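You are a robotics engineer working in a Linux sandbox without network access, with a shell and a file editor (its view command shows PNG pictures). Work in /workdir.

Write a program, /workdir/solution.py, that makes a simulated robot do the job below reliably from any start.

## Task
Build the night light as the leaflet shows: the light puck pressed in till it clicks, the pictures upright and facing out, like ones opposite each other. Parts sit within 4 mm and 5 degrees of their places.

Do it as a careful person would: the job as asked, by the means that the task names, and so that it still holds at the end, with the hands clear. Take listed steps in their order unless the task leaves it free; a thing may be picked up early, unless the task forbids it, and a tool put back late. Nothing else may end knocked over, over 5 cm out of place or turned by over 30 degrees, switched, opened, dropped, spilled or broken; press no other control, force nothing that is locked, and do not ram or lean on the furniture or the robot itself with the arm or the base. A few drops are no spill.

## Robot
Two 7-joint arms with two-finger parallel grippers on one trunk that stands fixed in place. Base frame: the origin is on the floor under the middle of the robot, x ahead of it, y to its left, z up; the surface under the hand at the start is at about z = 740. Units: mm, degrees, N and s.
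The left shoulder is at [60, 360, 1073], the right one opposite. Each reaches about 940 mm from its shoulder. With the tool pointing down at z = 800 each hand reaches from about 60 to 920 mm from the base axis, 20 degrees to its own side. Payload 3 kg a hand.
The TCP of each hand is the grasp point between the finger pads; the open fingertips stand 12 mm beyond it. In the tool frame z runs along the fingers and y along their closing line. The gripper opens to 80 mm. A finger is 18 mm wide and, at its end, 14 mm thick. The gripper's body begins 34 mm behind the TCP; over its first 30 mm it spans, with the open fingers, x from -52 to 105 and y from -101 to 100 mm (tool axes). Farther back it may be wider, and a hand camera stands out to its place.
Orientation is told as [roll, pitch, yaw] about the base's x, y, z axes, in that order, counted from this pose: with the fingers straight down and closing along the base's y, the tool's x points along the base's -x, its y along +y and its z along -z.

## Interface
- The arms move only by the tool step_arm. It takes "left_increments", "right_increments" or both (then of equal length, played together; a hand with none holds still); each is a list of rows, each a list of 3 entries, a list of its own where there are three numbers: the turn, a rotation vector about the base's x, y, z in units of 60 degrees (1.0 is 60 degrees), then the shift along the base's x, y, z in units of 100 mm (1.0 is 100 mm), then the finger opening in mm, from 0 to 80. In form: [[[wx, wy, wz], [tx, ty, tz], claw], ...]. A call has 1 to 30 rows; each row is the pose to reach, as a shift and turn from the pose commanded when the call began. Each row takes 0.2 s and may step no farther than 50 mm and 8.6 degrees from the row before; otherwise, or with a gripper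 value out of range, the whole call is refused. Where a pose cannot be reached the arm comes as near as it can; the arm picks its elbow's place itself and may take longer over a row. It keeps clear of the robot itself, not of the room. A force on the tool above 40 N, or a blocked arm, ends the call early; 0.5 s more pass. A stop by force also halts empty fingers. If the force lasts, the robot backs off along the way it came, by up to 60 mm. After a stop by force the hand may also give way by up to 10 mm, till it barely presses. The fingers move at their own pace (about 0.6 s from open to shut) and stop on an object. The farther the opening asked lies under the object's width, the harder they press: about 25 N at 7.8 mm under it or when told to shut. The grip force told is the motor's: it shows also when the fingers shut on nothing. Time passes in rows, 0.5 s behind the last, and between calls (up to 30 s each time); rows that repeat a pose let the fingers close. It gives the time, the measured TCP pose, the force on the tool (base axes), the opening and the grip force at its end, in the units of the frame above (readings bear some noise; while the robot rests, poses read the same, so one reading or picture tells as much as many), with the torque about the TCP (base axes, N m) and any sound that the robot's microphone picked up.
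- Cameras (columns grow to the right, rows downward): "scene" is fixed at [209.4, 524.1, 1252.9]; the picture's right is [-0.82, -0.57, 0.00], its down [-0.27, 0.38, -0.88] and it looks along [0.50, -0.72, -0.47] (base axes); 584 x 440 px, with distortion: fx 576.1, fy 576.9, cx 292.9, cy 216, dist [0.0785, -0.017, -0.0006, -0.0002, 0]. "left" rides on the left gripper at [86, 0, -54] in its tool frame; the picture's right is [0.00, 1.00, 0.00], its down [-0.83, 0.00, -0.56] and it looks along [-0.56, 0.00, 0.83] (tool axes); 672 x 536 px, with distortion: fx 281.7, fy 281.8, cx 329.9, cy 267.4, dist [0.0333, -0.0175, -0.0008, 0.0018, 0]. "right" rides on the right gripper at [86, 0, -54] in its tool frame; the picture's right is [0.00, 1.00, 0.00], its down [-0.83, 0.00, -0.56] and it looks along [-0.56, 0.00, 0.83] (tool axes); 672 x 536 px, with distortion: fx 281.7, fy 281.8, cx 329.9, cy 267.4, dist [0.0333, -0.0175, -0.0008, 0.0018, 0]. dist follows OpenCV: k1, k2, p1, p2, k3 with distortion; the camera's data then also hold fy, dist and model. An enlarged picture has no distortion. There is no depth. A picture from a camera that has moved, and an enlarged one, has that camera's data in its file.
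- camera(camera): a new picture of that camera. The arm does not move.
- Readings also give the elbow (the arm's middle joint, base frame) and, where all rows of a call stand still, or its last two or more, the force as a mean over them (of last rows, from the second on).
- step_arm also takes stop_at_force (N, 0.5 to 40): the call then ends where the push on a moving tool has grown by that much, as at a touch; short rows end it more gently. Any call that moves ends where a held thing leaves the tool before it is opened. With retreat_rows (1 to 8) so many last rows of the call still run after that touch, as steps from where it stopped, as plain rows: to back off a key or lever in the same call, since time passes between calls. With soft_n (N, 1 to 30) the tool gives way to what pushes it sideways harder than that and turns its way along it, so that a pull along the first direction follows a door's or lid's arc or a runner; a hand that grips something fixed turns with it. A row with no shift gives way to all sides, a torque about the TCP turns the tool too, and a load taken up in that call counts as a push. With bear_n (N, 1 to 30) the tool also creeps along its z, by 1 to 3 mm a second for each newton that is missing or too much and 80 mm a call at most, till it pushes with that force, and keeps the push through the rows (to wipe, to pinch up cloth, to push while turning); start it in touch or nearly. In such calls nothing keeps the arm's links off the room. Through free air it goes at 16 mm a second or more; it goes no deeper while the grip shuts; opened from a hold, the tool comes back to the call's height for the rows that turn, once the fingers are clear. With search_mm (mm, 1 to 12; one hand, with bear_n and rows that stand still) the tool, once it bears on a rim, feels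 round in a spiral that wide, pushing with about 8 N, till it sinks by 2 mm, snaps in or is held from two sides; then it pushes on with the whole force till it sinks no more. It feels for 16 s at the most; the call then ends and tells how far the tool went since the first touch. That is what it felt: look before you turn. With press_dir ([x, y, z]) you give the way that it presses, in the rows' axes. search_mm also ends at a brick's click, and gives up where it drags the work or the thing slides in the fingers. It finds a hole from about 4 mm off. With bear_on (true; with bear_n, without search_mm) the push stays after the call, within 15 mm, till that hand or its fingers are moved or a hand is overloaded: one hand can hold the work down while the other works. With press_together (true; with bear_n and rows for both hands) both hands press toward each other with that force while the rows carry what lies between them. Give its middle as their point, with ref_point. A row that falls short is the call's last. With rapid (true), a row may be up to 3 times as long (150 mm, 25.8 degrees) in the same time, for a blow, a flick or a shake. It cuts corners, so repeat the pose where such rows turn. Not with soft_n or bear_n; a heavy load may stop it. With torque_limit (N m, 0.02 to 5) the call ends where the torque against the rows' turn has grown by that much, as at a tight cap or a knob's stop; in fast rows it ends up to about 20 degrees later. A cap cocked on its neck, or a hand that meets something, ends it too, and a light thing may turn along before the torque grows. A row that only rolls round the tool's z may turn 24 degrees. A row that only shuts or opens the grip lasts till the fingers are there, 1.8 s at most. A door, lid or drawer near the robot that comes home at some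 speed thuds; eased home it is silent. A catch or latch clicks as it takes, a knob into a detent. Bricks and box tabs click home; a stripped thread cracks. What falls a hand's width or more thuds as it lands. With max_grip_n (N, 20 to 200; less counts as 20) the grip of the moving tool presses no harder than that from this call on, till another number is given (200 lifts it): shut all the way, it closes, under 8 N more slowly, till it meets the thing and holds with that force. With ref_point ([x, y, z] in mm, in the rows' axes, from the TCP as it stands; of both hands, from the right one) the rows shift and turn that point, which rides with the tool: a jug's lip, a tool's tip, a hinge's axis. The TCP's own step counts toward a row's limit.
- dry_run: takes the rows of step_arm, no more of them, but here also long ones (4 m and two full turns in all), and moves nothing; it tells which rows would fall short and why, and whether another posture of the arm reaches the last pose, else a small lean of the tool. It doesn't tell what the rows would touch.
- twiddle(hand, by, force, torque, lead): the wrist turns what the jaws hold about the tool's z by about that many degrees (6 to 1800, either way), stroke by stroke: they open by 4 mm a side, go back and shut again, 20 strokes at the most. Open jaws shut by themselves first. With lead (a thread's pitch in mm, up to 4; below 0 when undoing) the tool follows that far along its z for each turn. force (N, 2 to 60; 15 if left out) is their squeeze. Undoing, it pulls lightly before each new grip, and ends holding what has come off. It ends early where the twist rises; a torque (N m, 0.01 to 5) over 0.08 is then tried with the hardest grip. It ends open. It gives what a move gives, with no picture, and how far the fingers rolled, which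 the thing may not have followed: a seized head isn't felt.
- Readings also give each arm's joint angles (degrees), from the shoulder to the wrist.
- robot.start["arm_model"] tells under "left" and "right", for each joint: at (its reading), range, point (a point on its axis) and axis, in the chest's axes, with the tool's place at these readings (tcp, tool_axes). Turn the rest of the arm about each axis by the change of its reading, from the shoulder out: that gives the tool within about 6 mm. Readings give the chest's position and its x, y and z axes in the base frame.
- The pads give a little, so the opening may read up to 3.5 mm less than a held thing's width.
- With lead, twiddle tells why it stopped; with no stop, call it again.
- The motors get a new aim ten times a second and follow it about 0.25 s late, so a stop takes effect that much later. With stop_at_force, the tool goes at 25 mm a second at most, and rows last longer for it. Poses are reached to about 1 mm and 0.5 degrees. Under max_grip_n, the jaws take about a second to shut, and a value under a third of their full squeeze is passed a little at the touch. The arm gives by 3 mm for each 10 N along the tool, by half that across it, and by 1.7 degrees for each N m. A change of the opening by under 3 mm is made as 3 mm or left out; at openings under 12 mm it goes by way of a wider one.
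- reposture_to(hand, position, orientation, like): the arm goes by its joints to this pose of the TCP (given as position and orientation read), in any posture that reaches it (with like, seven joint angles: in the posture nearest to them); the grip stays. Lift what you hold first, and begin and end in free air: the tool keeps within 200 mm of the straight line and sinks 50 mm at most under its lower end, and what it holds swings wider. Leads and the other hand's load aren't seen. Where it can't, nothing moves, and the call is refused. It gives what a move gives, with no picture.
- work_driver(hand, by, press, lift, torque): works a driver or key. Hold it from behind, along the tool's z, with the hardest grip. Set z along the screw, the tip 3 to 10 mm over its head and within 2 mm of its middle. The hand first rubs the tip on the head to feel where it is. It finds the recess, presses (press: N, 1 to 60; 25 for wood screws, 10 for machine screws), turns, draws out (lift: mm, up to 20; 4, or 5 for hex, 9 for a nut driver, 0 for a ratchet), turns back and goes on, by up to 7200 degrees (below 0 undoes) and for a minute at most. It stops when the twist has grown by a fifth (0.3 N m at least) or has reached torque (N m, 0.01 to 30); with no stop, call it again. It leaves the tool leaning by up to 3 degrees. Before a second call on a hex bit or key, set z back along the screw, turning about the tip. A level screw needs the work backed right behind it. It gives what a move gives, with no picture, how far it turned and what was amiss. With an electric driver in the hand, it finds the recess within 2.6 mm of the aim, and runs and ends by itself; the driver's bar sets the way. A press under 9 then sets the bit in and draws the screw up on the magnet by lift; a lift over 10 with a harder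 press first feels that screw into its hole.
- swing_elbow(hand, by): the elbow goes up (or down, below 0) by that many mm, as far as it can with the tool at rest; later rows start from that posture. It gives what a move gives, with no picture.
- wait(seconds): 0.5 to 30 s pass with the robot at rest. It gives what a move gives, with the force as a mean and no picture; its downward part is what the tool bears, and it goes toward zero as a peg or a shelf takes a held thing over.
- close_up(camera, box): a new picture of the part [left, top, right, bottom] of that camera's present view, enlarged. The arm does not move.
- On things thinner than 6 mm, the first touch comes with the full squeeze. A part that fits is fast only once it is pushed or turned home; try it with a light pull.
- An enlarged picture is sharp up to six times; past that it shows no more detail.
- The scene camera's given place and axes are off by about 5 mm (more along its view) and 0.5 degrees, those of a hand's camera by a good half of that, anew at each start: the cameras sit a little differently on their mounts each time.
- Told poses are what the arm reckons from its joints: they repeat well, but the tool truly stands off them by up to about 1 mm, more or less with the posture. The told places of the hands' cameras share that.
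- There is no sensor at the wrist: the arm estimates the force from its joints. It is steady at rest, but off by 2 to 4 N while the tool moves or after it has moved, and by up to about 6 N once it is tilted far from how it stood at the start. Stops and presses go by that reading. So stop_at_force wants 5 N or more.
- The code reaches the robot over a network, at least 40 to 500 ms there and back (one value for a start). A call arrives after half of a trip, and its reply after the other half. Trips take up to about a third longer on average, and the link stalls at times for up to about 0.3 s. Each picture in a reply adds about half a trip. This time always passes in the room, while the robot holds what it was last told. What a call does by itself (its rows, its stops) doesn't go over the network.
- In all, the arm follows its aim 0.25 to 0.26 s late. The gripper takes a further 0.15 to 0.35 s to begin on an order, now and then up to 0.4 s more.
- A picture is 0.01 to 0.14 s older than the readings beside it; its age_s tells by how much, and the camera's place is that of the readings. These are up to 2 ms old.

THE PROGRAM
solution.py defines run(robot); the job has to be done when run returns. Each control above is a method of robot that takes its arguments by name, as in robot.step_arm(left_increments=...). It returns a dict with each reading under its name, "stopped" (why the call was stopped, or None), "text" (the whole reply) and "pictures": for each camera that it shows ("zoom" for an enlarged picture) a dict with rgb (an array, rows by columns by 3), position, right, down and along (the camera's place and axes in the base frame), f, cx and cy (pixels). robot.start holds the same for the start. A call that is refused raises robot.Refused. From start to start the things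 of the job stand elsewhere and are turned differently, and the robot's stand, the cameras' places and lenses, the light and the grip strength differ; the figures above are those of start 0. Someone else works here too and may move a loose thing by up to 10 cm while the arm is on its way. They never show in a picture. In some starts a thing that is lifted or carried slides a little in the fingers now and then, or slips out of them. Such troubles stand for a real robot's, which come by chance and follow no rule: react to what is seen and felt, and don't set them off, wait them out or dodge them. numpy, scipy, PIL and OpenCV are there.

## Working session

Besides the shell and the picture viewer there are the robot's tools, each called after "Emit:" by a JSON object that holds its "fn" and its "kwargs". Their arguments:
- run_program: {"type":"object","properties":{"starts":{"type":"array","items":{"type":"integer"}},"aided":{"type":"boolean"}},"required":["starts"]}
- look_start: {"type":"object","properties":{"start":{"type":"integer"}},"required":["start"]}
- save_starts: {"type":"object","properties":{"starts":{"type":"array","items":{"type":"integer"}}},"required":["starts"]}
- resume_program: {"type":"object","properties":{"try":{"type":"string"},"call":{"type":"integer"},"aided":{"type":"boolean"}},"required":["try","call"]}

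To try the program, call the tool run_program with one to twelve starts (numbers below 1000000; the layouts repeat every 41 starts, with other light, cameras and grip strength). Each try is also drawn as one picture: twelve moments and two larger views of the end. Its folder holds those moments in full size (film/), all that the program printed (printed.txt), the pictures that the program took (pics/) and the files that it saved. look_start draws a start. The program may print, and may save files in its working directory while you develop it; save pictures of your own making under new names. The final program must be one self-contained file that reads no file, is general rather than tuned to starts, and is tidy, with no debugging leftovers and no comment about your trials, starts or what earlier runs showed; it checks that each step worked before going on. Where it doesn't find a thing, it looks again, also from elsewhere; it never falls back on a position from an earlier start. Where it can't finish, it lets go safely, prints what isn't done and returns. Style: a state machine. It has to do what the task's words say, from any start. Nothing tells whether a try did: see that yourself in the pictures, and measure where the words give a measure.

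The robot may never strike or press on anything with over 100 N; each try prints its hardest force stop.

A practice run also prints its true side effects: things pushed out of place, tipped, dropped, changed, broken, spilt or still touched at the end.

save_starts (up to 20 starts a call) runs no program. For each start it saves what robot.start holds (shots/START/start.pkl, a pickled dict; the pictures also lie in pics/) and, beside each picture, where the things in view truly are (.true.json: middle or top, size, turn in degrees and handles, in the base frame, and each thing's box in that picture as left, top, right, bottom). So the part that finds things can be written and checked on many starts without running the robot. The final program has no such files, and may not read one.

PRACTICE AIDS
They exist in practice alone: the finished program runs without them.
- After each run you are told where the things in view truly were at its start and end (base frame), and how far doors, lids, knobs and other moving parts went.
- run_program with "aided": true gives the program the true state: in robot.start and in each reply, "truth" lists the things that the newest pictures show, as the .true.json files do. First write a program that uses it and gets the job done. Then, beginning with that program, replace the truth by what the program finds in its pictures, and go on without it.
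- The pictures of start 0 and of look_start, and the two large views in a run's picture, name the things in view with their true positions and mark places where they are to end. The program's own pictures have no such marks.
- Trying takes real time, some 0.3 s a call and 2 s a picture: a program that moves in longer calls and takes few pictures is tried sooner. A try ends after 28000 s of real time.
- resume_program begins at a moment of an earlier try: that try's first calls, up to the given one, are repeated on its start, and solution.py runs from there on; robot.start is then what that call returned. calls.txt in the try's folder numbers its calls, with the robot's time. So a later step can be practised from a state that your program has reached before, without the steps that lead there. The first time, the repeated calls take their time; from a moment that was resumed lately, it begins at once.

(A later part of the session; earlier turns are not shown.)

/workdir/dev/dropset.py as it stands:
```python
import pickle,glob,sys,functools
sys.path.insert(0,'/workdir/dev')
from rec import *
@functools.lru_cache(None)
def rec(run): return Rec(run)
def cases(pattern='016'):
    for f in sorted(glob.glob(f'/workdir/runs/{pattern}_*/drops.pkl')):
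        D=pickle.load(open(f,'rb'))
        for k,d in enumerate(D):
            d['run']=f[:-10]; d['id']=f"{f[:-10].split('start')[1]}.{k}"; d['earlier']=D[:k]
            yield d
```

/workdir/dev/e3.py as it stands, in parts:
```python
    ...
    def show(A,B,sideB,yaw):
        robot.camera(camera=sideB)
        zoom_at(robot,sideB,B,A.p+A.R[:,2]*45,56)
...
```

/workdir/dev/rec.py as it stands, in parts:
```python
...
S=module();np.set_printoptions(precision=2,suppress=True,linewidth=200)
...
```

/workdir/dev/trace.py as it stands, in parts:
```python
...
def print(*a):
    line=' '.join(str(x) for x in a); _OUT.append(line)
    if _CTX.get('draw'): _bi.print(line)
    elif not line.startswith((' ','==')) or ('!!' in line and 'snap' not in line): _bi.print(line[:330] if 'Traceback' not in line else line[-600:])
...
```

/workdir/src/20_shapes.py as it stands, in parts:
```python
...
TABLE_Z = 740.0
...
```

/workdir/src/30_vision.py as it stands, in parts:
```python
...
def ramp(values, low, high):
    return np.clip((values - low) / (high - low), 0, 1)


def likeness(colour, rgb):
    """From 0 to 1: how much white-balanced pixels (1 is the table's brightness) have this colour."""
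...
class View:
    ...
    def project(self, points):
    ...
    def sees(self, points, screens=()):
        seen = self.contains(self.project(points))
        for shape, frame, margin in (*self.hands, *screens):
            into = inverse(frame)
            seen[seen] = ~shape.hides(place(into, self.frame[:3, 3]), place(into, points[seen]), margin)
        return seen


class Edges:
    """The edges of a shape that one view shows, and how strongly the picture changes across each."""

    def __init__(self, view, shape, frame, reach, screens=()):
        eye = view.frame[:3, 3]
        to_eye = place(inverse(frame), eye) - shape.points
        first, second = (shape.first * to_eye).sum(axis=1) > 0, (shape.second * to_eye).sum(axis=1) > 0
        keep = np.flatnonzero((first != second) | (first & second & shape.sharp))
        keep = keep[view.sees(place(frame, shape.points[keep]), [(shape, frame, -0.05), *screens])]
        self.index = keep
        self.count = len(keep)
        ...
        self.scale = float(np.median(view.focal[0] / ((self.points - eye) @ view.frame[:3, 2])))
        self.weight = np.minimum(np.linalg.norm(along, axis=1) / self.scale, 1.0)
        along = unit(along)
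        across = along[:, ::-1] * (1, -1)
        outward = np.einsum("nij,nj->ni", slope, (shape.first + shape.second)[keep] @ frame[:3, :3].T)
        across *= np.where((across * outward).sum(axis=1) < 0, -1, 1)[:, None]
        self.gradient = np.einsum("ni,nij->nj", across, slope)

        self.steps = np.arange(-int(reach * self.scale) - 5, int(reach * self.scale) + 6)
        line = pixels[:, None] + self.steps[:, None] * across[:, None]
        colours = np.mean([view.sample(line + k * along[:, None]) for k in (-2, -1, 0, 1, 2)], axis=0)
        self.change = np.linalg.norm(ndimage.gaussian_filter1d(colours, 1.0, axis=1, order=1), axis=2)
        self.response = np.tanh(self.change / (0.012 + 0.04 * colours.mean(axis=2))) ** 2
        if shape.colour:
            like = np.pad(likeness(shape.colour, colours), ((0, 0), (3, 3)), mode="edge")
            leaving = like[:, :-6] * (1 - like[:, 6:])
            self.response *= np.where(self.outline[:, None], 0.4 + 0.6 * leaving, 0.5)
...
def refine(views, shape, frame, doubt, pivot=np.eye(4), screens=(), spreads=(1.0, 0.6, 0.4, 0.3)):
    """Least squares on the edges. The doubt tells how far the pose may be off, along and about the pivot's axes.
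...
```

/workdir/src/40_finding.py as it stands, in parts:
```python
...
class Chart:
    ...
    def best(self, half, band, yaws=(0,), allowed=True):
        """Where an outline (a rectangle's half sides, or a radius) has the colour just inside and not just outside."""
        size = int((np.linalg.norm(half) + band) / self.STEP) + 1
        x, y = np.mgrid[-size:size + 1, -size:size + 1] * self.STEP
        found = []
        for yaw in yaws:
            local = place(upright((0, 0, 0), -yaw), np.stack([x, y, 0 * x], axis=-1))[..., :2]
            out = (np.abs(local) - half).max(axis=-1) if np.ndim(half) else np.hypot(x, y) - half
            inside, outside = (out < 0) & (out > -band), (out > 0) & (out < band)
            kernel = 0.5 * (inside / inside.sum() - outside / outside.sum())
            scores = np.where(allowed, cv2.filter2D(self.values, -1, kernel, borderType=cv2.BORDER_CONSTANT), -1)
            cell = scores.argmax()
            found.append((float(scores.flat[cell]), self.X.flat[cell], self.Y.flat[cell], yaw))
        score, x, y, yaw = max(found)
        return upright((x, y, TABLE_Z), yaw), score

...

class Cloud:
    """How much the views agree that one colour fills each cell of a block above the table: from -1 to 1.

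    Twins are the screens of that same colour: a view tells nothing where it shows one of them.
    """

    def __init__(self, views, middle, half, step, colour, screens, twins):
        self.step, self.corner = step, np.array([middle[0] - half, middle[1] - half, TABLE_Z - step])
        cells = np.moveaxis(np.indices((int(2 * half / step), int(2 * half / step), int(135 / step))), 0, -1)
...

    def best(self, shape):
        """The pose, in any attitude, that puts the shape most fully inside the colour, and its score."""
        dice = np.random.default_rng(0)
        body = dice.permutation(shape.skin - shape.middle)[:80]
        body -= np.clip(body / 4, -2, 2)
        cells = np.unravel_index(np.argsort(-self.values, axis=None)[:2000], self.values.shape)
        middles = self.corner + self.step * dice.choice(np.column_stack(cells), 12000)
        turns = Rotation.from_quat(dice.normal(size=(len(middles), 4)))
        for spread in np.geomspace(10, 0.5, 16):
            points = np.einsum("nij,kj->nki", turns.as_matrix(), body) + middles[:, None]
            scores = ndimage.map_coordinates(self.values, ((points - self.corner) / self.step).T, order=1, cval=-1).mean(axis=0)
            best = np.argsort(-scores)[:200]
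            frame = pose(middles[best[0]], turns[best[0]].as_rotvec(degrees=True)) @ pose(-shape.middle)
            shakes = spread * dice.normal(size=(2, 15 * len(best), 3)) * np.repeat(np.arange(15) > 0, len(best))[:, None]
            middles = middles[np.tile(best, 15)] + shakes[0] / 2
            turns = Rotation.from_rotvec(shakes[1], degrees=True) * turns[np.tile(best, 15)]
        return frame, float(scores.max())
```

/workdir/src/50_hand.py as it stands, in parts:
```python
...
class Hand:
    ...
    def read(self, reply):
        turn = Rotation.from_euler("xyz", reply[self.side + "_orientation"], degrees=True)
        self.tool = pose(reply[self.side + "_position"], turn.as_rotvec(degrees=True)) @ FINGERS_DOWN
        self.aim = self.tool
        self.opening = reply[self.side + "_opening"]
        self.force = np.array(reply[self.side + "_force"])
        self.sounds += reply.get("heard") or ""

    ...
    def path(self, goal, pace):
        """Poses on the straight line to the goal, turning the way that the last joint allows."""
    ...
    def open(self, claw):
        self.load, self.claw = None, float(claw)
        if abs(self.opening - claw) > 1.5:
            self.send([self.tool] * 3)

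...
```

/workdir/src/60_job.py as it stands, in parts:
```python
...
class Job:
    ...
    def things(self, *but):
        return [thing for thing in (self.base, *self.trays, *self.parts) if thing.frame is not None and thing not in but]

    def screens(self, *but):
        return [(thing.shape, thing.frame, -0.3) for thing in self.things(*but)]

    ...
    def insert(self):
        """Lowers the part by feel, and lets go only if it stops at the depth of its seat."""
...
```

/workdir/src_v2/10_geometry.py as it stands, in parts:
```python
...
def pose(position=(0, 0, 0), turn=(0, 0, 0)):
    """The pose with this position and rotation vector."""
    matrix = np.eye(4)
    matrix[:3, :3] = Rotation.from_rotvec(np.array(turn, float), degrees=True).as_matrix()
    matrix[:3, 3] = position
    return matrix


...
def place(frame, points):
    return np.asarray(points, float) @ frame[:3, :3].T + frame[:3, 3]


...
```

View /workdir/pics/t.png

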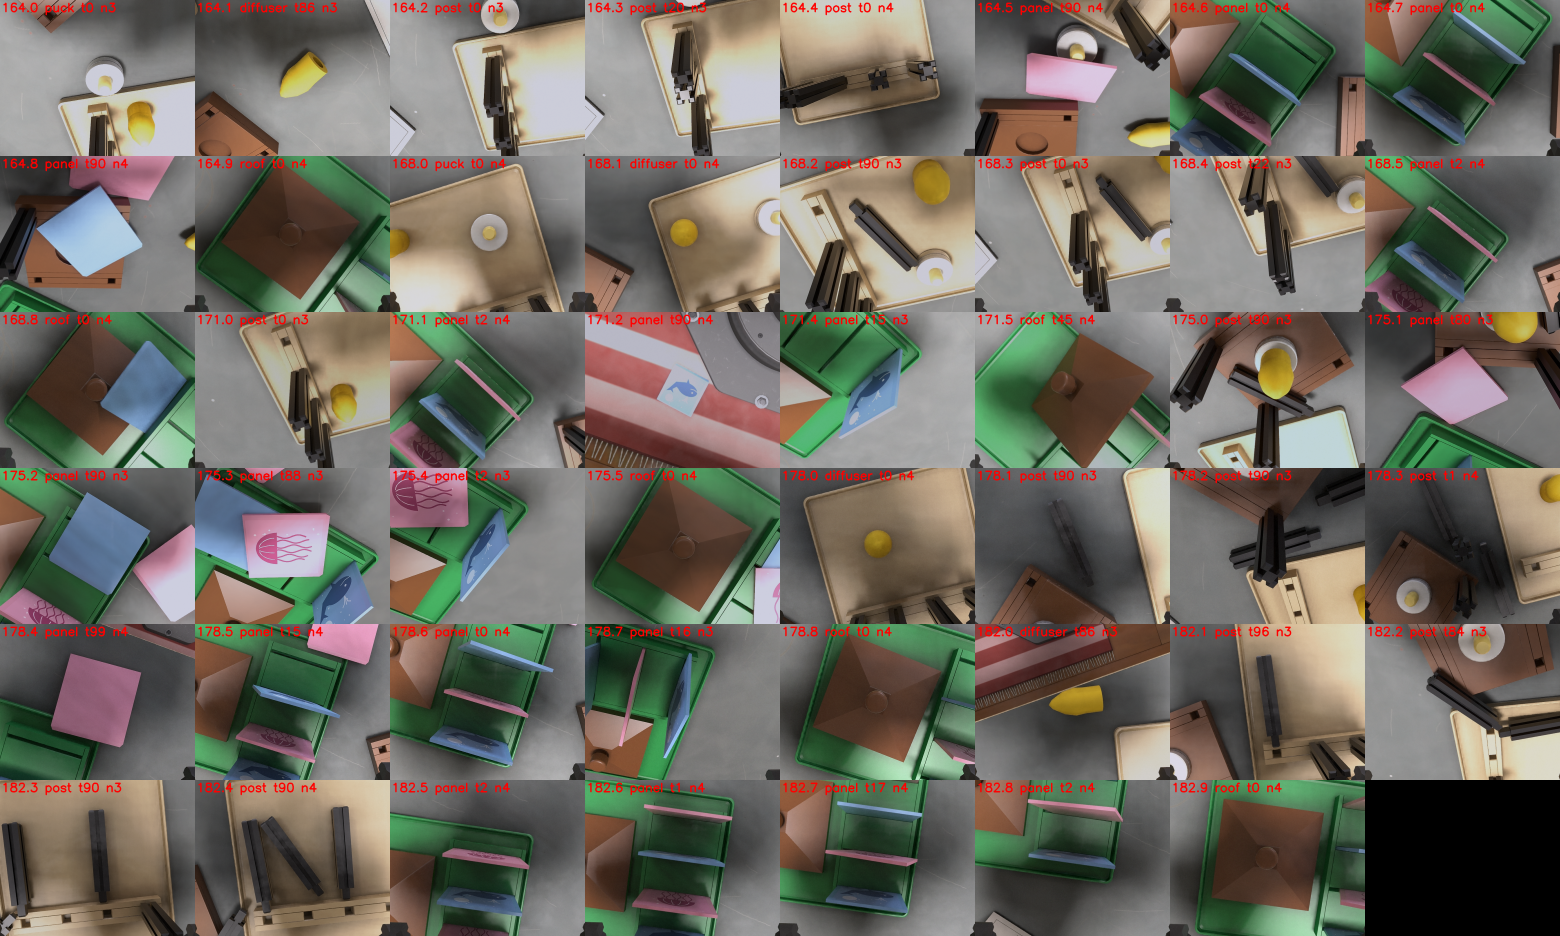

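```bash
cd /workdir && python3 - <<'E'
t=open('src/40_finding.py').read()
a=t.index("class Cloud:"); b=t.index("    def best(self, shape):")
t=t[:a]+'''def evidence(view, colour, twins, others):
    """For each pixel: 1 where it shows the colour, -2 where it plainly shows what lies under things, 0 where unsure.

    Twins (of that colour) and others are the screens of the known parts.
    """
    rgb = cv2.GaussianBlur(view.rgb, (0, 0), 0.8)
    slope = ndimage.gaussian_gradient_magnitude(np.log(rgb.mean(axis=2) + 0.1), 0.8)
    rough = ramp(ndimage.maximum_filter(slope, 5), 0.012, 0.03)
    like = likeness(colour, rgb)
    if colour == "black":
        like = rough * np.maximum(like, 0.85 * likeness("grey", rgb) * ramp(rgb.mean(axis=2), 1.5, 1.2))
    ground = np.max([likeness(each, rgb) for each in ("green", "brown", "beige")] + [likeness("grey", rgb) * (1 - rough)], axis=0)
    return (like - 2 * ground * (1 - like) * ~view.covered(others)) * ~view.covered(twins)


class Cloud:
    """How much the views agree that one colour fills each cell of a block above the table: from -1 to 1."""

    STEP, HALF, HEIGHT = 3.0, 210.0, 135.0

    def __init__(self, views, middle, colour, twins, others):
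        self.corner = np.array([middle[0] - self.HALF, middle[1] - self.HALF, TABLE_Z])
        size = (np.array([2 * self.HALF, 2 * self.HALF, self.HEIGHT]) / self.STEP).astype(int)
        points = self.corner + self.STEP * np.indices(size).reshape(3, -1).T
        total = np.zeros(len(points))
        for view in views:
            total += view.sees(points) * ndimage.map_coordinates(evidence(view, colour, twins, others), view.project(points).T[::-1], order=1)
        self.values = ndimage.gaussian_filter(np.maximum(total / len(views), -1).reshape(size), 0.5)

'''+t[b:].replace('self.step','self.STEP')
open('src/40_finding.py','w').write(t)
t=open('src/30_vision.py').read()
t=t.replace('''

class Edges:''','''
    def covered(self, screens):
        """The pixels on and just round which these things show."""
        mask = np.zeros(self.rgb.shape[:2], np.uint8)
        for shape, frame, _ in screens:
            for solid in shape.solids:
                cv2.fillConvexPoly(mask, cv2.convexHull(self.project(place(frame, solid)).astype(np.int32)), 1)
        return ndimage.maximum_filter(mask, 7) > 0


class Edges:''')
open('src/30_vision.py','w').write(t)
E
cat > dev/find_test.py <<'E'
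import sys,time;sys.path.insert(0,'/workdir/dev')
from dropset import *
COL={'puck':'pale','diffuser':'yellow','post':'black','panel':'pale','roof':'brown'}
def scene(d,est):
    R=rec(d['run']);job=R.job
    job.base.frame=d['base']
    for t,f in zip(job.trays,d['trays']): t.frame=f
    for p,f in zip(job.parts,d['frames']): p.frame=f
    for e in d['earlier']: job.parts[e['index']].frame=est.get((d['run'],e['index']))
    part=job.parts[d['index']]
    parts=[p for p in job.things(part) if isinstance(p,S.Part) or p is job.base and part.name=='roof']
    twins=[(t.shape,t.frame,3) for t in parts if t.shape.colour==part.shape.colour]
    return R,job,part,twins,[(t.shape,t.frame,3) for t in parts]
if __name__=='__main__':
  est={};ims=[]
  for d in cases(sys.argv[1]):
    if not d['true'] or not d['close']: continue
    R,job,part,twins,others=scene(d,est); col=COL[part.name]; T=np.array(d['true']['centre']); screens=job.screens(part)
    t0=time.process_time()
    wide=[R.view(n) for n in d['wide']]
    f1,s1=S.Cloud(wide,d['where'][:3,3],col,twins,others).best(part.shape); t1=time.process_time()
    piv=S.pose(part.shape.middle)
    f3,s3=S.refine(wide,part.shape,f1,(5,5,5,8,8,8 if part.kind.period else 0),piv,screens,(3,2,1.4,1,1))
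    if np.linalg.norm(S.place(f3,part.shape.middle)-T)<15: est[d['run'],d['index']]=f3
    E=lambda f:f"{np.linalg.norm(S.place(f,part.shape.middle)-T):5.1f} t{np.degrees(np.arccos(f[2,2])):4.0f}"
    print(d['id'].ljust(6),part.name.ljust(8),'true t',str(d['true']['tilt']).ljust(3),'| cloud',E(f1),f'{s1:5.2f} | edges',E(f3),f'{s3:.2f} | {t1-t0:.1f}s')
E
python3 dev/find_test.py 019
```

```text
164.0  puck     true t 0   | cloud 194.7 t  47  0.81 | edges 191.4 t  59 0.24 | 14.9s
164.1  diffuser true t 86  | cloud   2.6 t  85  0.18 | edges   0.7 t  86 0.87 | 15.9s
164.2  post     true t 0   | cloud 247.1 t  90  0.43 | edges 252.7 t  90 0.45 | 15.2s
164.3  post     true t 20  | cloud  30.2 t   0  0.70 | edges  29.9 t   3 0.72 | 15.5s
164.4  post     true t 0   | cloud  68.5 t 157  0.71 | edges  66.2 t 154 0.77 | 20.5s
164.5  panel    true t 90  | cloud  13.9 t 141  0.65 | edges  24.3 t 138 0.26 | 19.8s
164.6  panel    true t 0   | cloud 228.2 t 119  0.33 | edges 227.6 t 121 0.46 | 19.1s
164.7  panel    true t 0   | cloud 240.8 t  91  0.53 | edges 240.3 t  89 0.51 | 18.9s
164.8  panel    true t 90  | cloud  38.3 t  90  0.98 | edges  36.0 t  91 0.17 | 20.5s
164.9  roof     true t 0   | cloud   5.1 t   1  0.64 | edges   2.2 t   1 0.89 | 20.8s
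168.0  puck     true t 0   | cloud 227.1 t  25  0.69 | edges 224.1 t  36 0.32 | 21.1s
168.1  diffuser true t 0   | cloud   5.6 t   2  0.92 | edges   2.1 t   1 0.88 | 20.5s
168.2  post     true t 90  | cloud   3.6 t  91  0.62 | edges   2.5 t  90 0.90 | 17.0s
168.3  post     true t 0   | cloud 210.5 t  90  0.49 | edges 205.5 t  91 0.54 | 15.2s
168.4  post     true t 22  | cloud  62.4 t   1  0.56 | edges  59.6 t   2 0.76 | 17.1s
168.5  panel    true t 2   | cloud 239.6 t  98  0.35 | edges 236.6 t 101 0.31 | 21.1s
168.8  roof     true t 0   | cloud   4.2 t   2  0.60 | edges   1.8 t   0 0.70 | 19.5s
171.0  post     true t 0   | cloud 221.0 t  90  0.60 | edges 220.2 t  90 0.37 | 14.4s
171.1  panel    true t 2   | cloud 151.7 t 168  0.13 | edges 151.6 t 165 0.48 | 20.7s
171.2  panel    true t 90  | cloud 875.5 t 160  0.29 | edges 873.1 t 160 0.46 | 20.9s
171.4  panel    true t 15  | cloud 204.8 t  81  0.81 | edges 202.6 t  80 0.29 | 17.1s
171.5  roof     true t 45  | cloud  29.1 t  89  0.59 | edges  29.2 t  89 0.16 | 21.6s
175.0  post     true t 90  | cloud   6.2 t  82  0.57 | edges   4.2 t  89 0.72 | 15.6s
175.1  panel    true t 80  | cloud   1.5 t  81  0.90 | edges   1.3 t  79 0.99 | 15.7s
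175.2  panel    true t 90  | cloud   3.0 t  90  0.71 | edges   1.7 t  90 0.99 | 16.0s
175.3  panel    true t 88  | cloud   9.6 t 135  0.75 | edges  10.7 t 133 0.35 | 14.5s
175.4  panel    true t 2   | cloud 207.0 t 155  0.80 | edges 208.4 t 164 0.30 | 13.9s
175.5  roof     true t 0   | cloud   4.4 t   1  0.63 | edges   1.8 t   0 0.95 | 18.6s
178.0  diffuser true t 0   | cloud   4.8 t   2  0.92 | edges   1.2 t   2 0.90 | 19.0s
178.1  post     true t 90  | cloud   4.5 t  90  0.97 | edges   3.4 t  90 0.90 | 14.7s
178.2  post     true t 90  | cloud   5.3 t  88  0.82 | edges   4.1 t  87 0.62 | 14.3s
178.3  post     true t 1   | cloud   5.3 t 175  0.61 | edges   6.4 t 172 0.64 | 18.7s
178.4  panel    true t 99  | cloud   2.3 t  98  0.94 | edges   2.8 t  99 0.89 | 18.6s
178.5  panel    true t 15  | cloud 220.1 t  76  0.48 | edges 212.7 t  76 0.45 | 19.5s
178.6  panel    true t 0   | cloud 218.8 t 105  0.91 | edges 224.8 t 104 0.54 | 19.7s
178.7  panel    true t 16  | cloud 211.0 t   4  0.86 | edges 206.9 t  12 0.38 | 14.5s
178.8  roof     true t 0   | cloud   5.3 t   1  0.71 | edges   3.5 t   0 0.86 | 18.1s
182.0  diffuser true t 86  | cloud   3.6 t  99  0.94 | edges   1.4 t  88 0.99 | 13.8s
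182.1  post     true t 96  | cloud   2.4 t  98  0.61 | edges   2.1 t  96 0.85 | 16.1s
182.2  post     true t 84  | cloud   4.8 t  85  0.77 | edges   5.9 t  83 0.82 | 14.5s
182.3  post     true t 90  | cloud   1.5 t  91  0.63 | edges   1.3 t  90 0.89 | 14.8s
182.4  post     true t 90  | cloud   2.5 t  94  0.63 | edges   1.1 t  90 0.90 | 17.8s
182.5  panel    true t 2   | cloud  24.1 t  99  0.13 | edges  18.9 t  97 0.64 | 19.1s
182.6  panel    true t 1   | cloud 236.7 t 173  0.39 | edges 234.9 t 178 0.42 | 21.3s
182.7  panel    true t 17  | cloud 204.1 t 164  0.76 | edges 203.1 t 165 0.57 | 19.2s
182.8  panel    true t 2   | cloud 179.3 t 169  0.91 | edges 176.6 t 166 0.29 | 18.9s
182.9  roof     true t 0   | cloud   5.5 t   0  0.70 | edges   1.2 t   0 0.93 | 19.3s
```

```bash
cd /workdir && ls && wc -l src/*.py && cat build.py && ls runs | tail -30
```

```text
build.py
dev
mont.py
pics
runs
shots
solution.py
src
src_v1
src_v2
start0
truth.txt
  100 src/10_geometry.py
  132 src/20_shapes.py
  198 src/30_vision.py
  103 src/40_finding.py
  161 src/50_hand.py
  641 src/60_job.py
 1335 total
import glob,sys
text='\n\n'.join(open(f).read().strip('\n')+'\n' for f in sorted(glob.glob('/workdir/src/*.py')))
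if len(sys.argv)>1:
    for extra in sys.argv[1:]: text+='\n\n'+open(f'/workdir/dev/{extra}.py').read()
open('/workdir/solution.py','w').write(text)
015_start83
015_start84
016_start85
016_start87
016_start89
016_start94
017_start123
017_start124
017_start125
017_start126
017_start127
017_start128
018_start129
018_start130
018_start131
018_start132
018_start133
018_start134
018_start135
018_start136
018_start137
018_start138
018_start139
018_start140
019_start164
019_start168
019_start171
019_start175
019_start178
019_start182
```

```bash
cd /workdir && cat src/10_geometry.py src/20_shapes.py
```

```text
import collections
import dataclasses
import enum
import functools
import itertools
import math

import cv2
import numpy as np
from scipy import ndimage
from scipy.spatial import ConvexHull
from scipy.spatial.transform import Rotation

# ---------------------------------------------------------------------------
# Poses (4 x 4 matrices; millimetres and degrees)
# ---------------------------------------------------------------------------

UP = np.array([0.0, 0.0, 1.0])


def pose(position=(0, 0, 0), turn=(0, 0, 0)):
    """The pose with this position and rotation vector."""
    matrix = np.eye(4)
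    matrix[:3, :3] = Rotation.from_rotvec(np.array(turn, float), degrees=True).as_matrix()
    matrix[:3, 3] = position
    return matrix


def upright(position, yaw=0.0):
    return pose(position, (0, 0, yaw))


def inverse(frame):
    return np.linalg.inv(frame)


def place(frame, points):
    return np.asarray(points, float) @ frame[:3, :3].T + frame[:3, 3]


def shifted(frame, shift):
    """The frame moved along the robot's axes."""
    moved = frame.copy()
    moved[:3, 3] += shift
    return moved


def lifted(frame, height):
    return shifted(frame, (0, 0, height))


def turn_between(start, end):
    return Rotation.from_matrix(end[:3, :3] @ start[:3, :3].T).as_rotvec(degrees=True)


def distance(one, other):
    return float(np.linalg.norm(one[:3, 3] - other[:3, 3]))


def angle(one, other):
    return float(np.linalg.norm(turn_between(one, other)))


def between(start, end, share):
    frame = pose(turn=share * turn_between(start, end)) @ start
    frame[:3, 3] = start[:3, 3] + share * (end[:3, 3] - start[:3, 3])
    return frame


def bearing(vector):
    return math.degrees(math.atan2(vector[1], vector[0]))


def yaw_of(frame):
    return bearing(frame[:3, 0])


def wrap(degrees, period=360.0):
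    return (degrees + period / 2) % period - period / 2


def unit(vectors):
    return vectors / np.maximum(np.linalg.norm(vectors, axis=-1, keepdims=True), 1e-9)


FINGERS_DOWN = pose(turn=(0, 180, 0))


def tool_pose(position, yaw=0.0, pitch=0.0):
    """Fingers down. At yaw 0 the camera is on the robot's side; pitch above 0 raises it."""
    return upright(position, yaw) @ pose(turn=(0, pitch, 0)) @ FINGERS_DOWN


def tool_yaw(tool):
    return wrap(bearing(tool[:3, 1]) - 90)



def slant_of(tool):
    return math.degrees(math.acos(np.clip(-tool[2, 2], -1, 1)))

# ---------------------------------------------------------------------------
# Shapes: unions of convex solids, for fitting to pictures and for clearance
# ---------------------------------------------------------------------------

def box(x, y, z):
    """Corners of a box; each argument is a range, or a half width about zero."""
    spans = [span if np.ndim(span) else (-span, span) for span in (x, y, z)]
    return np.array(list(itertools.product(*spans)), float)


def ring(radius, z, count=36):
    turns = np.arange(count) * 2 * np.pi / count
    return np.column_stack([radius * np.cos(turns), radius * np.sin(turns), np.full(count, z)])


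def lathe(*profile):
    return np.vstack([ring(radius, z) for radius, z in profile])


def square(x, y, half, z):
    return np.array([(x + i * half, y + j * half, z) for i, j in ((1, 1), (-1, 1), (-1, -1), (1, -1))])


class Shape:
    """Convex solids given by their corners, and closed rims drawn on their top."""

    def __init__(self, *solids, rims=(), colour=None, pitch=1.5):
        self.colour = colour
        self.solids = solids
        self.corners = np.vstack(solids)
        self.middle = (self.corners.min(axis=0) + self.corners.max(axis=0)) / 2
        self.planes = []
        lines = []
        for corners in solids:
            hull = ConvexHull(corners)
            self.planes.append(np.unique(hull.equations.round(5), axis=0))
            normals = hull.equations[:, :3]
            for face, k in itertools.product(range(len(normals)), range(3)):
                other = hull.neighbors[face, k]
                if face < other and normals[face] @ normals[other] < 0.99999:
                    ends = corners[np.delete(hull.simplices[face], k)]
                    lines.append((*ends, normals[face], normals[other], normals[face] @ normals[other] < 0.8))
        for rim in rims:
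            lines += [(a, b, UP, UP, True) for a, b in zip(rim, np.roll(rim, 1, axis=0))]
        samples = []
        for a, b, first, second, sharp in lines:
            count = max(1, int(np.linalg.norm(b - a) / pitch))
            samples += [(a + (b - a) * (k + 0.5) / count, unit(b - a), first, second, sharp) for k in range(count)]
        self.points, self.along, self.first, self.second, self.sharp = map(np.array, zip(*samples))
        self.skin = self.points[np.unique((self.points / 5).round(), axis=0, return_index=True)[1]]

    def hides(self, eye, points, margin):
        """Which points the shape, grown by the margin, hides from the eye (all in its own frame)."""
        hidden = np.zeros(len(points), bool)
        for planes in self.planes:
            outside = planes[:, :3] @ eye + planes[:, 3] - margin
            rate = (points - eye) @ planes[:, :3].T
            rate[np.abs(rate) < 1e-9] = 1e-9
            crossing = -outside / rate
            enter = np.where(rate < 0, crossing, 0).max(axis=1)
            leave = np.where(rate > 0, crossing, 1).min(axis=1)
            hidden |= np.maximum(enter, 0) < np.minimum(leave, 1)
        return hidden

    def gap(self, points):
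        """How far the points (in its own frame) stay outside the shape, at the least."""
        return min((points @ planes[:, :3].T + planes[:, 3]).max(axis=1).min() for planes in self.planes)


def tray(half_x, half_y, rack):
    walls = [box(side * np.array([half_x - 5, half_x]), half_y, (0, TRAY_RIM)) for side in (1, -1)]
    walls += [box(half_x, side * np.array([half_y - 5, half_y]), (0, TRAY_RIM)) for side in (1, -1)]
    return Shape(rack, *walls, pitch=5.0)


QUARTERS = ((1, 1), (1, -1), (-1, 1), (-1, -1))

TABLE_Z = 740.0
TRAY_FLOOR, TRAY_RIM, POST_RACK_TOP = 4.0, 12.0, 18.0
BASE_TOP, RECESS_DEPTH, HOLE_OFFSET = 20.0, 6.0, 44.0
POST_LENGTH, TENON_LENGTH = 85.0, 13.0
PANEL_HEIGHT = 83.0
PUCK_TOP = 18.0

# A part's frame is at the middle of its foot, z up; a post's foot is its shoulder.
# A panel's picture looks along its -x. A tray's x points away from the robot.
BASE = Shape(box(56, 56, (0, BASE_TOP)), colour="brown", pitch=1.2,
             rims=[ring(20.6, BASE_TOP, 72)] + [square(i * HOLE_OFFSET, j * HOLE_OFFSET, 4.6, BASE_TOP) for i, j in QUARTERS])
PUCK = Shape(lathe((19, 0), (20, 1), (20, 17), (19, PUCK_TOP)), lathe((6.5, 10), (6.5, 31), (4.5, 34)), colour="white")
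DIFFUSER = Shape(lathe((14, 0), (14, 28)), lathe((13.5, 14), (15, 28), (12, 40), (5, 52), (0.3, 56)), colour="yellow")
POST = Shape(np.vstack([box(8, 8, (0, POST_LENGTH - 1.5)), square(0, 0, 7, POST_LENGTH)]),
             np.vstack([box(4, 4, (1.5 - TENON_LENGTH, 5)), square(0, 0, 3, -TENON_LENGTH)]), colour="black", pitch=1.0)
PANEL = Shape(box(1.5, 39, (0, PANEL_HEIGHT)), colour="pastel", pitch=1.0)
ROOF = Shape(np.vstack([box(56.5, 56.5, (0, 10)), square(0, 0, 12, 27)]),
             lathe((7, 32), (10.5, 35), (10.5, 47.5), (8, 49)), colour="brown")
BEIGE_TRAY = tray(100, 95, box((43, 67), 81, (0, POST_RACK_TOP)))
GREEN_TRAY = tray(100, 120, box(80, (19, 113), (0, 22)))


def posts_at(*spots):
    return Shape(*[POST.solids[0] + (x, y, 0) for x, y in spots], colour="black", pitch=1.0)


GATE = posts_at((0, HOLE_OFFSET), (0, -HOLE_OFFSET))
CORNER_POSTS = posts_at(*(HOLE_OFFSET * np.array(QUARTERS)))

POST_SLOTS = [upright((55, y, POST_RACK_TOP)) for y in (-66, -22, 22, 66)]
PANEL_SLOTS = [upright((x, 66, TRAY_FLOOR)) for x in (-69, -23, 23, 69)]


@functools.lru_cache(maxsize=None)
def gripper_shape(opening):
    """The gripper's body and fingers, in the tool frame."""
    solids = [box(21, 101, (-105, -34))]
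    for side in (1, -1):
        inner = opening / 2
        solids.append(box(9, side * (inner + np.array([0, 14.3])), (-5.5, 12)))
        solids.append(np.vstack([box(9, side * (inner + np.array([8, 15.5])), (-6, -5.5)),
                                 box(11, side * (inner + np.array([10.5, 27])), (-34, -22))]))
    return Shape(*solids, pitch=6.0)


def finger_pads(opening):
    pads = [np.vstack([box(half, side * (opening / 2 + np.array([0, 9.5])), (-5.2, tip))
                       for half, tip in ((8.7, 9), (7.7, 11), (5.7, 12))]) for side in (1, -1)]
    return Shape(*pads, colour="black", pitch=0.7)


CAMERA_AND_WRIST = Shape(box((68, 105), 14, (-72, -35)), box((-55, -20), 26, (-95, -50)), box(46, 46, (-220, -105)),
                         np.vstack([box((70, 75), 7, (-68, -56)), box((20, 25), 7, (-100, -84))]), pitch=6.0)
```

```bash
cd /workdir && cat src/30_vision.py src/40_finding.py
```

```text
# ---------------------------------------------------------------------------
# Pictures and the fitting of shapes to them
# ---------------------------------------------------------------------------

def ramp(values, low, high):
    return np.clip((values - low) / (high - low), 0, 1)


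def likeness(colour, rgb):
    """From 0 to 1: how much white-balanced pixels (1 is the table's brightness) have this colour."""
    red, green, blue = np.moveaxis(rgb + 0.03, -1, 0)
    r, b, light = np.log(red / green), np.log(blue / green), rgb.mean(axis=-1)
    if colour == "brown":
        return ramp(r, 0.06, 0.13) * ramp(r + 0.7 * b, 0.0, 0.06) * ramp(b, 0.04, 0.0) * ramp(light, 0.1, 0.2)
    if colour == "beige":
        return ramp(-b, 0.03, 0.07) * ramp(r + 0.7 * b, 0.07, 0.02) * ramp(r, -0.03, 0.0) * ramp(b, -0.8, -0.6)
    if colour == "yellow":
        return ramp(-b, 0.45, 0.7) * ramp(r, -0.05, 0.02) * ramp(r + 0.45 * b, 0.1, 0.0)
    if colour == "white":
        return ramp(b, -0.11, -0.05) * ramp(light, 0.5, 0.8)
    if colour == "green":
        return ramp(-r, 0.06, 0.16) * ramp(-b, 0.02, 0.1)
    if colour == "pink":
        return ramp(r, 0.06, 0.14) * ramp(b, 0.0, 0.05)
    if colour == "blue":
        return ramp(-r, 0.06, 0.16) * ramp(b, 0.02, 0.08)
    if colour == "pale":
        return np.maximum(likeness("pastel", rgb), likeness("white", rgb) * ramp(r, -0.2, -0.1) * ramp(light, 1.2, 1.45))
    if colour == "pastel":
        return np.maximum(likeness("pink", rgb), likeness("blue", rgb))
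    if colour == "grey":
        return ramp(np.hypot(r, b), 0.22, 0.14)
    if colour == "black":
        return ramp(light, 0.62, 0.42) * ramp(np.abs(r), 0.35, 0.25)
    return np.ones(rgb.shape[:-1])


class View:
    """A picture with its camera's pose. Screens are (shape, frame, margin) of what may hide other things."""

    def __init__(self, picture, frame, white=1.0, hands=()):
        self.rgb = picture["rgb"].astype(np.float32) / np.float32(white)
        self.frame = frame
        self.focal = np.array([picture["f"], picture.get("fy", picture["f"])])
        self.centre = np.array([picture["cx"], picture["cy"]])
        self.distortion = np.array(picture.get("dist", np.zeros(5)), float)
        self.hands = list(hands)

    def project(self, points):
        local = place(inverse(self.frame), points)
        flat = local[..., :2] / np.maximum(local[..., 2:], 1.0)
        k1, k2, p1, p2, k3 = self.distortion
        x, y = flat[..., 0], flat[..., 1]
        rr = np.minimum(x * x + y * y, 2.6)
        radial = 1 + rr * (k1 + rr * (k2 + rr * k3))
        bent = np.stack([x * radial + 2 * p1 * x * y + p2 * (rr + 2 * x * x),
                         y * radial + 2 * p2 * x * y + p1 * (rr + 2 * y * y)], axis=-1)
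        return bent * self.focal + self.centre

    def contains(self, pixels, border=3):
        size = np.array(self.rgb.shape[1::-1])
        return ((pixels > border) & (pixels < size - 1 - border)).all(axis=-1)

    def sample(self, pixels):
        pixels = pixels.astype(np.float32)
        return cv2.remap(self.rgb, pixels[..., 0], pixels[..., 1], cv2.INTER_LINEAR, borderMode=cv2.BORDER_REPLICATE)

    def sees(self, points, screens=()):
        seen = self.contains(self.project(points))
        for shape, frame, margin in (*self.hands, *screens):
            into = inverse(frame)
            seen[seen] = ~shape.hides(place(into, self.frame[:3, 3]), place(into, points[seen]), margin)
        return seen

    def covered(self, screens):
        """The pixels on and just round which these things show."""
        mask = np.zeros(self.rgb.shape[:2], np.uint8)
        for shape, frame, _ in screens:
            for solid in shape.solids:
                cv2.fillConvexPoly(mask, cv2.convexHull(self.project(place(frame, solid)).astype(np.int32)), 1)
        return ndimage.maximum_filter(mask, 7) > 0


class Edges:
    """The edges of a shape that one view shows, and how strongly the picture changes across each."""

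    def __init__(self, view, shape, frame, reach, screens=()):
        eye = view.frame[:3, 3]
        to_eye = place(inverse(frame), eye) - shape.points
        first, second = (shape.first * to_eye).sum(axis=1) > 0, (shape.second * to_eye).sum(axis=1) > 0
        keep = np.flatnonzero((first != second) | (first & second & shape.sharp))
        keep = keep[view.sees(place(frame, shape.points[keep]), [(shape, frame, -0.05), *screens])]
        self.index = keep
        self.count = len(keep)
        if not self.count:
            return
        self.outline = (first != second)[keep]
        self.points = place(frame, shape.points[keep])
        pixels = view.project(self.points)
        slope = np.stack([view.project(self.points + 0.1 * axis) - pixels for axis in np.eye(3)], axis=-1) / 0.1
        along = np.einsum("nij,nj->ni", slope, shape.along[keep] @ frame[:3, :3].T)
        self.scale = float(np.median(view.focal[0] / ((self.points - eye) @ view.frame[:3, 2])))
        self.weight = np.minimum(np.linalg.norm(along, axis=1) / self.scale, 1.0)
        along = unit(along)
        across = along[:, ::-1] * (1, -1)
        outward = np.einsum("nij,nj->ni", slope, (shape.first + shape.second)[keep] @ frame[:3, :3].T)
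        across *= np.where((across * outward).sum(axis=1) < 0, -1, 1)[:, None]
        self.gradient = np.einsum("ni,nij->nj", across, slope)

        self.steps = np.arange(-int(reach * self.scale) - 5, int(reach * self.scale) + 6)
        line = pixels[:, None] + self.steps[:, None] * across[:, None]
        colours = np.mean([view.sample(line + k * along[:, None]) for k in (-2, -1, 0, 1, 2)], axis=0)
        self.change = np.linalg.norm(ndimage.gaussian_filter1d(colours, 1.0, axis=1, order=1), axis=2)
        self.response = np.tanh(self.change / (0.012 + 0.04 * colours.mean(axis=2))) ** 2
        if shape.colour:
            like = np.pad(likeness(shape.colour, colours), ((0, 0), (3, 3)), mode="edge")
            leaving = like[:, :-6] * (1 - like[:, 6:])
            self.response *= np.where(self.outline[:, None], 0.4 + 0.6 * leaving, 0.5)
        self.pixels, self.across = pixels, across

    def motion(self, frame):
        """Pixels that each edge moves across itself per mm and per degree, along and about the frame's axes."""
        turning = np.radians(np.cross(self.points - frame[:3, 3], self.gradient))
        return np.hstack([self.gradient @ frame[:3, :3], turning @ frame[:3, :3]])

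    def votes(self, offsets, blur):
        response = ndimage.gaussian_filter1d(self.response, max(blur * self.scale, 0.5), axis=1)
        columns = np.clip(np.rint(offsets).astype(int) - self.steps[0], 0, len(self.steps) - 1)
        return self.weight @ np.take_along_axis(response, columns, axis=1)

    def nearest(self, spread):
        """For each edge the offset, in pixels, of the likeliest edge of the picture, and its strength."""
        change = self.change
        peak = (change[:, 1:-1] >= change[:, :-2]) & (change[:, 1:-1] > change[:, 2:])
        closeness = np.exp(-0.5 * (self.steps[1:-1] / max(spread * self.scale, 1.2)) ** 2)
        merit = peak * self.response[:, 1:-1] * change[:, 1:-1] ** 0.3 * closeness
        rows, best = np.arange(self.count), merit.argmax(axis=1) + 1
        before, top, after = (change[rows, best + k] for k in (-1, 0, 1))
        offset = self.steps[best] + 0.5 * (before - after) / np.minimum(before - 2 * top + after, -1e-9)
        return offset, self.response[rows, best] * (merit.max(axis=1) > 1e-3)


def edges_in(views, shape, frame, reach, screens):
    found = [Edges(view, shape, frame, reach, screens) for view in views]
    return [edges for edges in found if edges.count > 8]


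def search(views, shape, frame, spans, pivot=np.eye(4), screens=(), steps=17):
    """The best pose on a grid; spans are its half widths along and about the axes of the pivot, set in the shape."""
    spans = np.array(spans, float)
    axes = frame @ pivot
    grid = np.array(list(itertools.product(*[np.linspace(-s, s, steps) if s else [0.0] for s in spans])))
    radius = np.linalg.norm(shape.corners - pivot[:3, 3], axis=1).max()
    reach = np.linalg.norm(spans[:3]) + radius * math.radians(np.linalg.norm(spans[3:]))
    total = np.zeros(len(grid))
    for edges in edges_in(views, shape, frame, reach, screens):
        total += edges.votes(edges.motion(axes) @ grid.T, spans[:3].max() / steps)
    best = grid[total.argmax()] if total.any() else np.zeros(6)
    return axes @ pose(best[:3], best[3:]) @ inverse(pivot)


def refine(views, shape, frame, doubt, pivot=np.eye(4), screens=(), spreads=(1.0, 0.6, 0.4, 0.3)):
    """Least squares on the edges. The doubt tells how far the pose may be off, along and about the pivot's axes.

    Returns the pose and its support: the share of its edges that the pictures confirm.
    """
    stiffness = 1 / np.maximum(doubt, 1e-4) ** 2
    moved, support = np.zeros(6), 0.0
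    for spread in spreads:
        axes = frame @ pivot
        found = edges_in(views, shape, frame, 3 * spread, screens)
        if not found:
            return frame, 0.0
        rows = np.vstack([edges.motion(axes) for edges in found])
        offsets, strengths = np.hstack([edges.nearest(spread) for edges in found])
        lengths = np.concatenate([edges.weight for edges in found])
        slack = np.concatenate([np.full(edges.count, max(0.8 * spread * edges.scale, 0.8)) for edges in found])
        step = np.zeros(6)
        for _ in range(8):
            misfit = (offsets - rows @ step) / slack
            trust = np.minimum(2 * strengths, 1) * lengths / (1 + misfit ** 2) ** 2 / slack ** 2
            step = np.linalg.solve(rows.T * trust @ rows + np.diag(stiffness), rows.T * trust @ offsets - stiffness * moved)
        moved += step
        frame = axes @ pose(step[:3], step[3:]) @ inverse(pivot)
        votes = lengths * np.where(np.concatenate([edges.outline for edges in found]), 1, 0.4)
        support = float(np.average((strengths > 0.12) & (np.abs(misfit) < 2), weights=votes))
    return frame, support


def fit(views, shape, frame, spans, doubt, pivot=np.eye(4), screens=()):
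    return refine(views, shape, search(views, shape, frame, spans, pivot, screens), doubt, pivot, screens)


def clearly_best(fits):
    """The first of these (pose, support) pairs, unless the pictures clearly prefer another."""
    best = max(fits, key=lambda found: found[1])
    return best if best[1] > fits[0][1] + 0.04 else fits[0]
# ---------------------------------------------------------------------------
# Finding things on a chart: the table seen from straight above
# ---------------------------------------------------------------------------

def table_white(picture):
    """The colour of the grey table, which fills most of a picture taken from above."""
    rgb = picture["rgb"][60:330:3, ::3].reshape(-1, 3) + 1.0
    tints = np.log(rgb[:, [0, 2]] / rgb[:, 1:2])
    usable = (rgb.mean(axis=1) > 50) & (rgb.max(axis=1) < 230)
    tint = np.array([0.0, -0.06])
    for width in (0.15, 0.08, 0.05, 0.04):
        gaps = np.where(usable, np.linalg.norm(tints - tint, axis=1), 9.0)
        chosen = gaps <= max(width, np.percentile(gaps, 2))
        tint = np.median(tints[chosen], axis=0)
    return np.median(rgb[chosen, 1]) * np.exp([tint[0], 0.0, tint[1]])


class Chart:
    """How much the views show of one colour on a level plane: from -1 to 1, and 0 where it is unseen."""

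    STEP = 2.5
    X, Y = np.meshgrid(np.arange(300, 1100, STEP), np.arange(-700, 600, STEP), indexing="ij")

    def __init__(self, views, height, colour):
        points = np.stack([self.X, self.Y, np.full(self.X.shape, TABLE_Z + height)], axis=-1)
        total, weights = np.zeros(self.X.shape), np.full(self.X.shape, 1e-6)
        for view in views:
            steepness = unit(view.frame[:3, 3] - points)[..., 2]
            weight = view.sees(points.reshape(-1, 3)).reshape(self.X.shape) * steepness ** 8
            rgb = cv2.GaussianBlur(view.sample(view.project(points)), (3, 3), 0.6)
            total += weight * (2 * likeness(colour, rgb) - 1)
            weights += weight
        self.values = (total / weights).astype(np.float32)

    def best(self, half, band, yaws=(0,), allowed=True):
        """Where an outline (a rectangle's half sides, or a radius) has the colour just inside and not just outside."""
        size = int((np.linalg.norm(half) + band) / self.STEP) + 1
        x, y = np.mgrid[-size:size + 1, -size:size + 1] * self.STEP
        found = []
        for yaw in yaws:
            local = place(upright((0, 0, 0), -yaw), np.stack([x, y, 0 * x], axis=-1))[..., :2]
            out = (np.abs(local) - half).max(axis=-1) if np.ndim(half) else np.hypot(x, y) - half
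            inside, outside = (out < 0) & (out > -band), (out > 0) & (out < band)
            kernel = 0.5 * (inside / inside.sum() - outside / outside.sum())
            scores = np.where(allowed, cv2.filter2D(self.values, -1, kernel, borderType=cv2.BORDER_CONSTANT), -1)
            cell = scores.argmax()
            found.append((float(scores.flat[cell]), self.X.flat[cell], self.Y.flat[cell], yaw))
        score, x, y, yaw = max(found)
        return upright((x, y, TABLE_Z), yaw), score

    @classmethod
    def within(cls, frame, half_x, half_y):
        local = place(inverse(frame), np.stack([cls.X, cls.Y, 0 * cls.X], axis=-1))
        return (np.abs(local[..., 0]) < half_x) & (np.abs(local[..., 1]) < half_y)



def evidence(view, colour, twins, others):
    """For each pixel: 1 where it shows the colour, -2 where it plainly shows what lies under things, 0 where unsure.

    Twins (of that colour) and others are the screens of the known parts.
    """
    rgb = cv2.GaussianBlur(view.rgb, (0, 0), 0.8)
    slope = ndimage.gaussian_gradient_magnitude(np.log(rgb.mean(axis=2) + 0.1), 0.8)
    rough = ramp(ndimage.maximum_filter(slope, 5), 0.012, 0.03)
    like = likeness(colour, rgb)
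    if colour == "black":
        like = rough * np.maximum(like, 0.85 * likeness("grey", rgb) * ramp(rgb.mean(axis=2), 1.5, 1.2))
    ground = np.max([likeness(each, rgb) for each in ("green", "brown", "beige")] + [likeness("grey", rgb) * (1 - rough)], axis=0)
    return (like - 2 * ground * (1 - like) * ~view.covered(others)) * ~view.covered(twins)


class Cloud:
    """How much the views agree that one colour fills each cell of a block above the table: from -1 to 1."""

    STEP, HALF, HEIGHT = 3.0, 210.0, 135.0

    def __init__(self, views, middle, colour, twins, others):
        self.corner = np.array([middle[0] - self.HALF, middle[1] - self.HALF, TABLE_Z])
        size = (np.array([2 * self.HALF, 2 * self.HALF, self.HEIGHT]) / self.STEP).astype(int)
        points = self.corner + self.STEP * np.indices(size).reshape(3, -1).T
        total = np.zeros(len(points))
        for view in views:
            total += view.sees(points) * ndimage.map_coordinates(evidence(view, colour, twins, others), view.project(points).T[::-1], order=1)
        self.values = ndimage.gaussian_filter(np.maximum(total / len(views), -1).reshape(size), 0.5)

    def best(self, shape):
        """The pose, in any attitude, that puts the shape most fully inside the colour, and its score."""
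        dice = np.random.default_rng(0)
        body = dice.permutation(shape.skin - shape.middle)[:80]
        body -= np.clip(body / 4, -2, 2)
        cells = np.unravel_index(np.argsort(-self.values, axis=None)[:2000], self.values.shape)
        middles = self.corner + self.STEP * dice.choice(np.column_stack(cells), 12000)
        turns = Rotation.from_quat(dice.normal(size=(len(middles), 4)))
        for spread in np.geomspace(10, 0.5, 16):
            points = np.einsum("nij,kj->nki", turns.as_matrix(), body) + middles[:, None]
            scores = ndimage.map_coordinates(self.values, ((points - self.corner) / self.STEP).T, order=1, cval=-1).mean(axis=0)
            best = np.argsort(-scores)[:200]
            frame = pose(middles[best[0]], turns[best[0]].as_rotvec(degrees=True)) @ pose(-shape.middle)
            shakes = spread * dice.normal(size=(2, 15 * len(best), 3)) * np.repeat(np.arange(15) > 0, len(best))[:, None]
            middles = middles[np.tile(best, 15)] + shakes[0] / 2
            turns = Rotation.from_rotvec(shakes[1], degrees=True) * turns[np.tile(best, 15)]
        return frame, float(scores.max())
```

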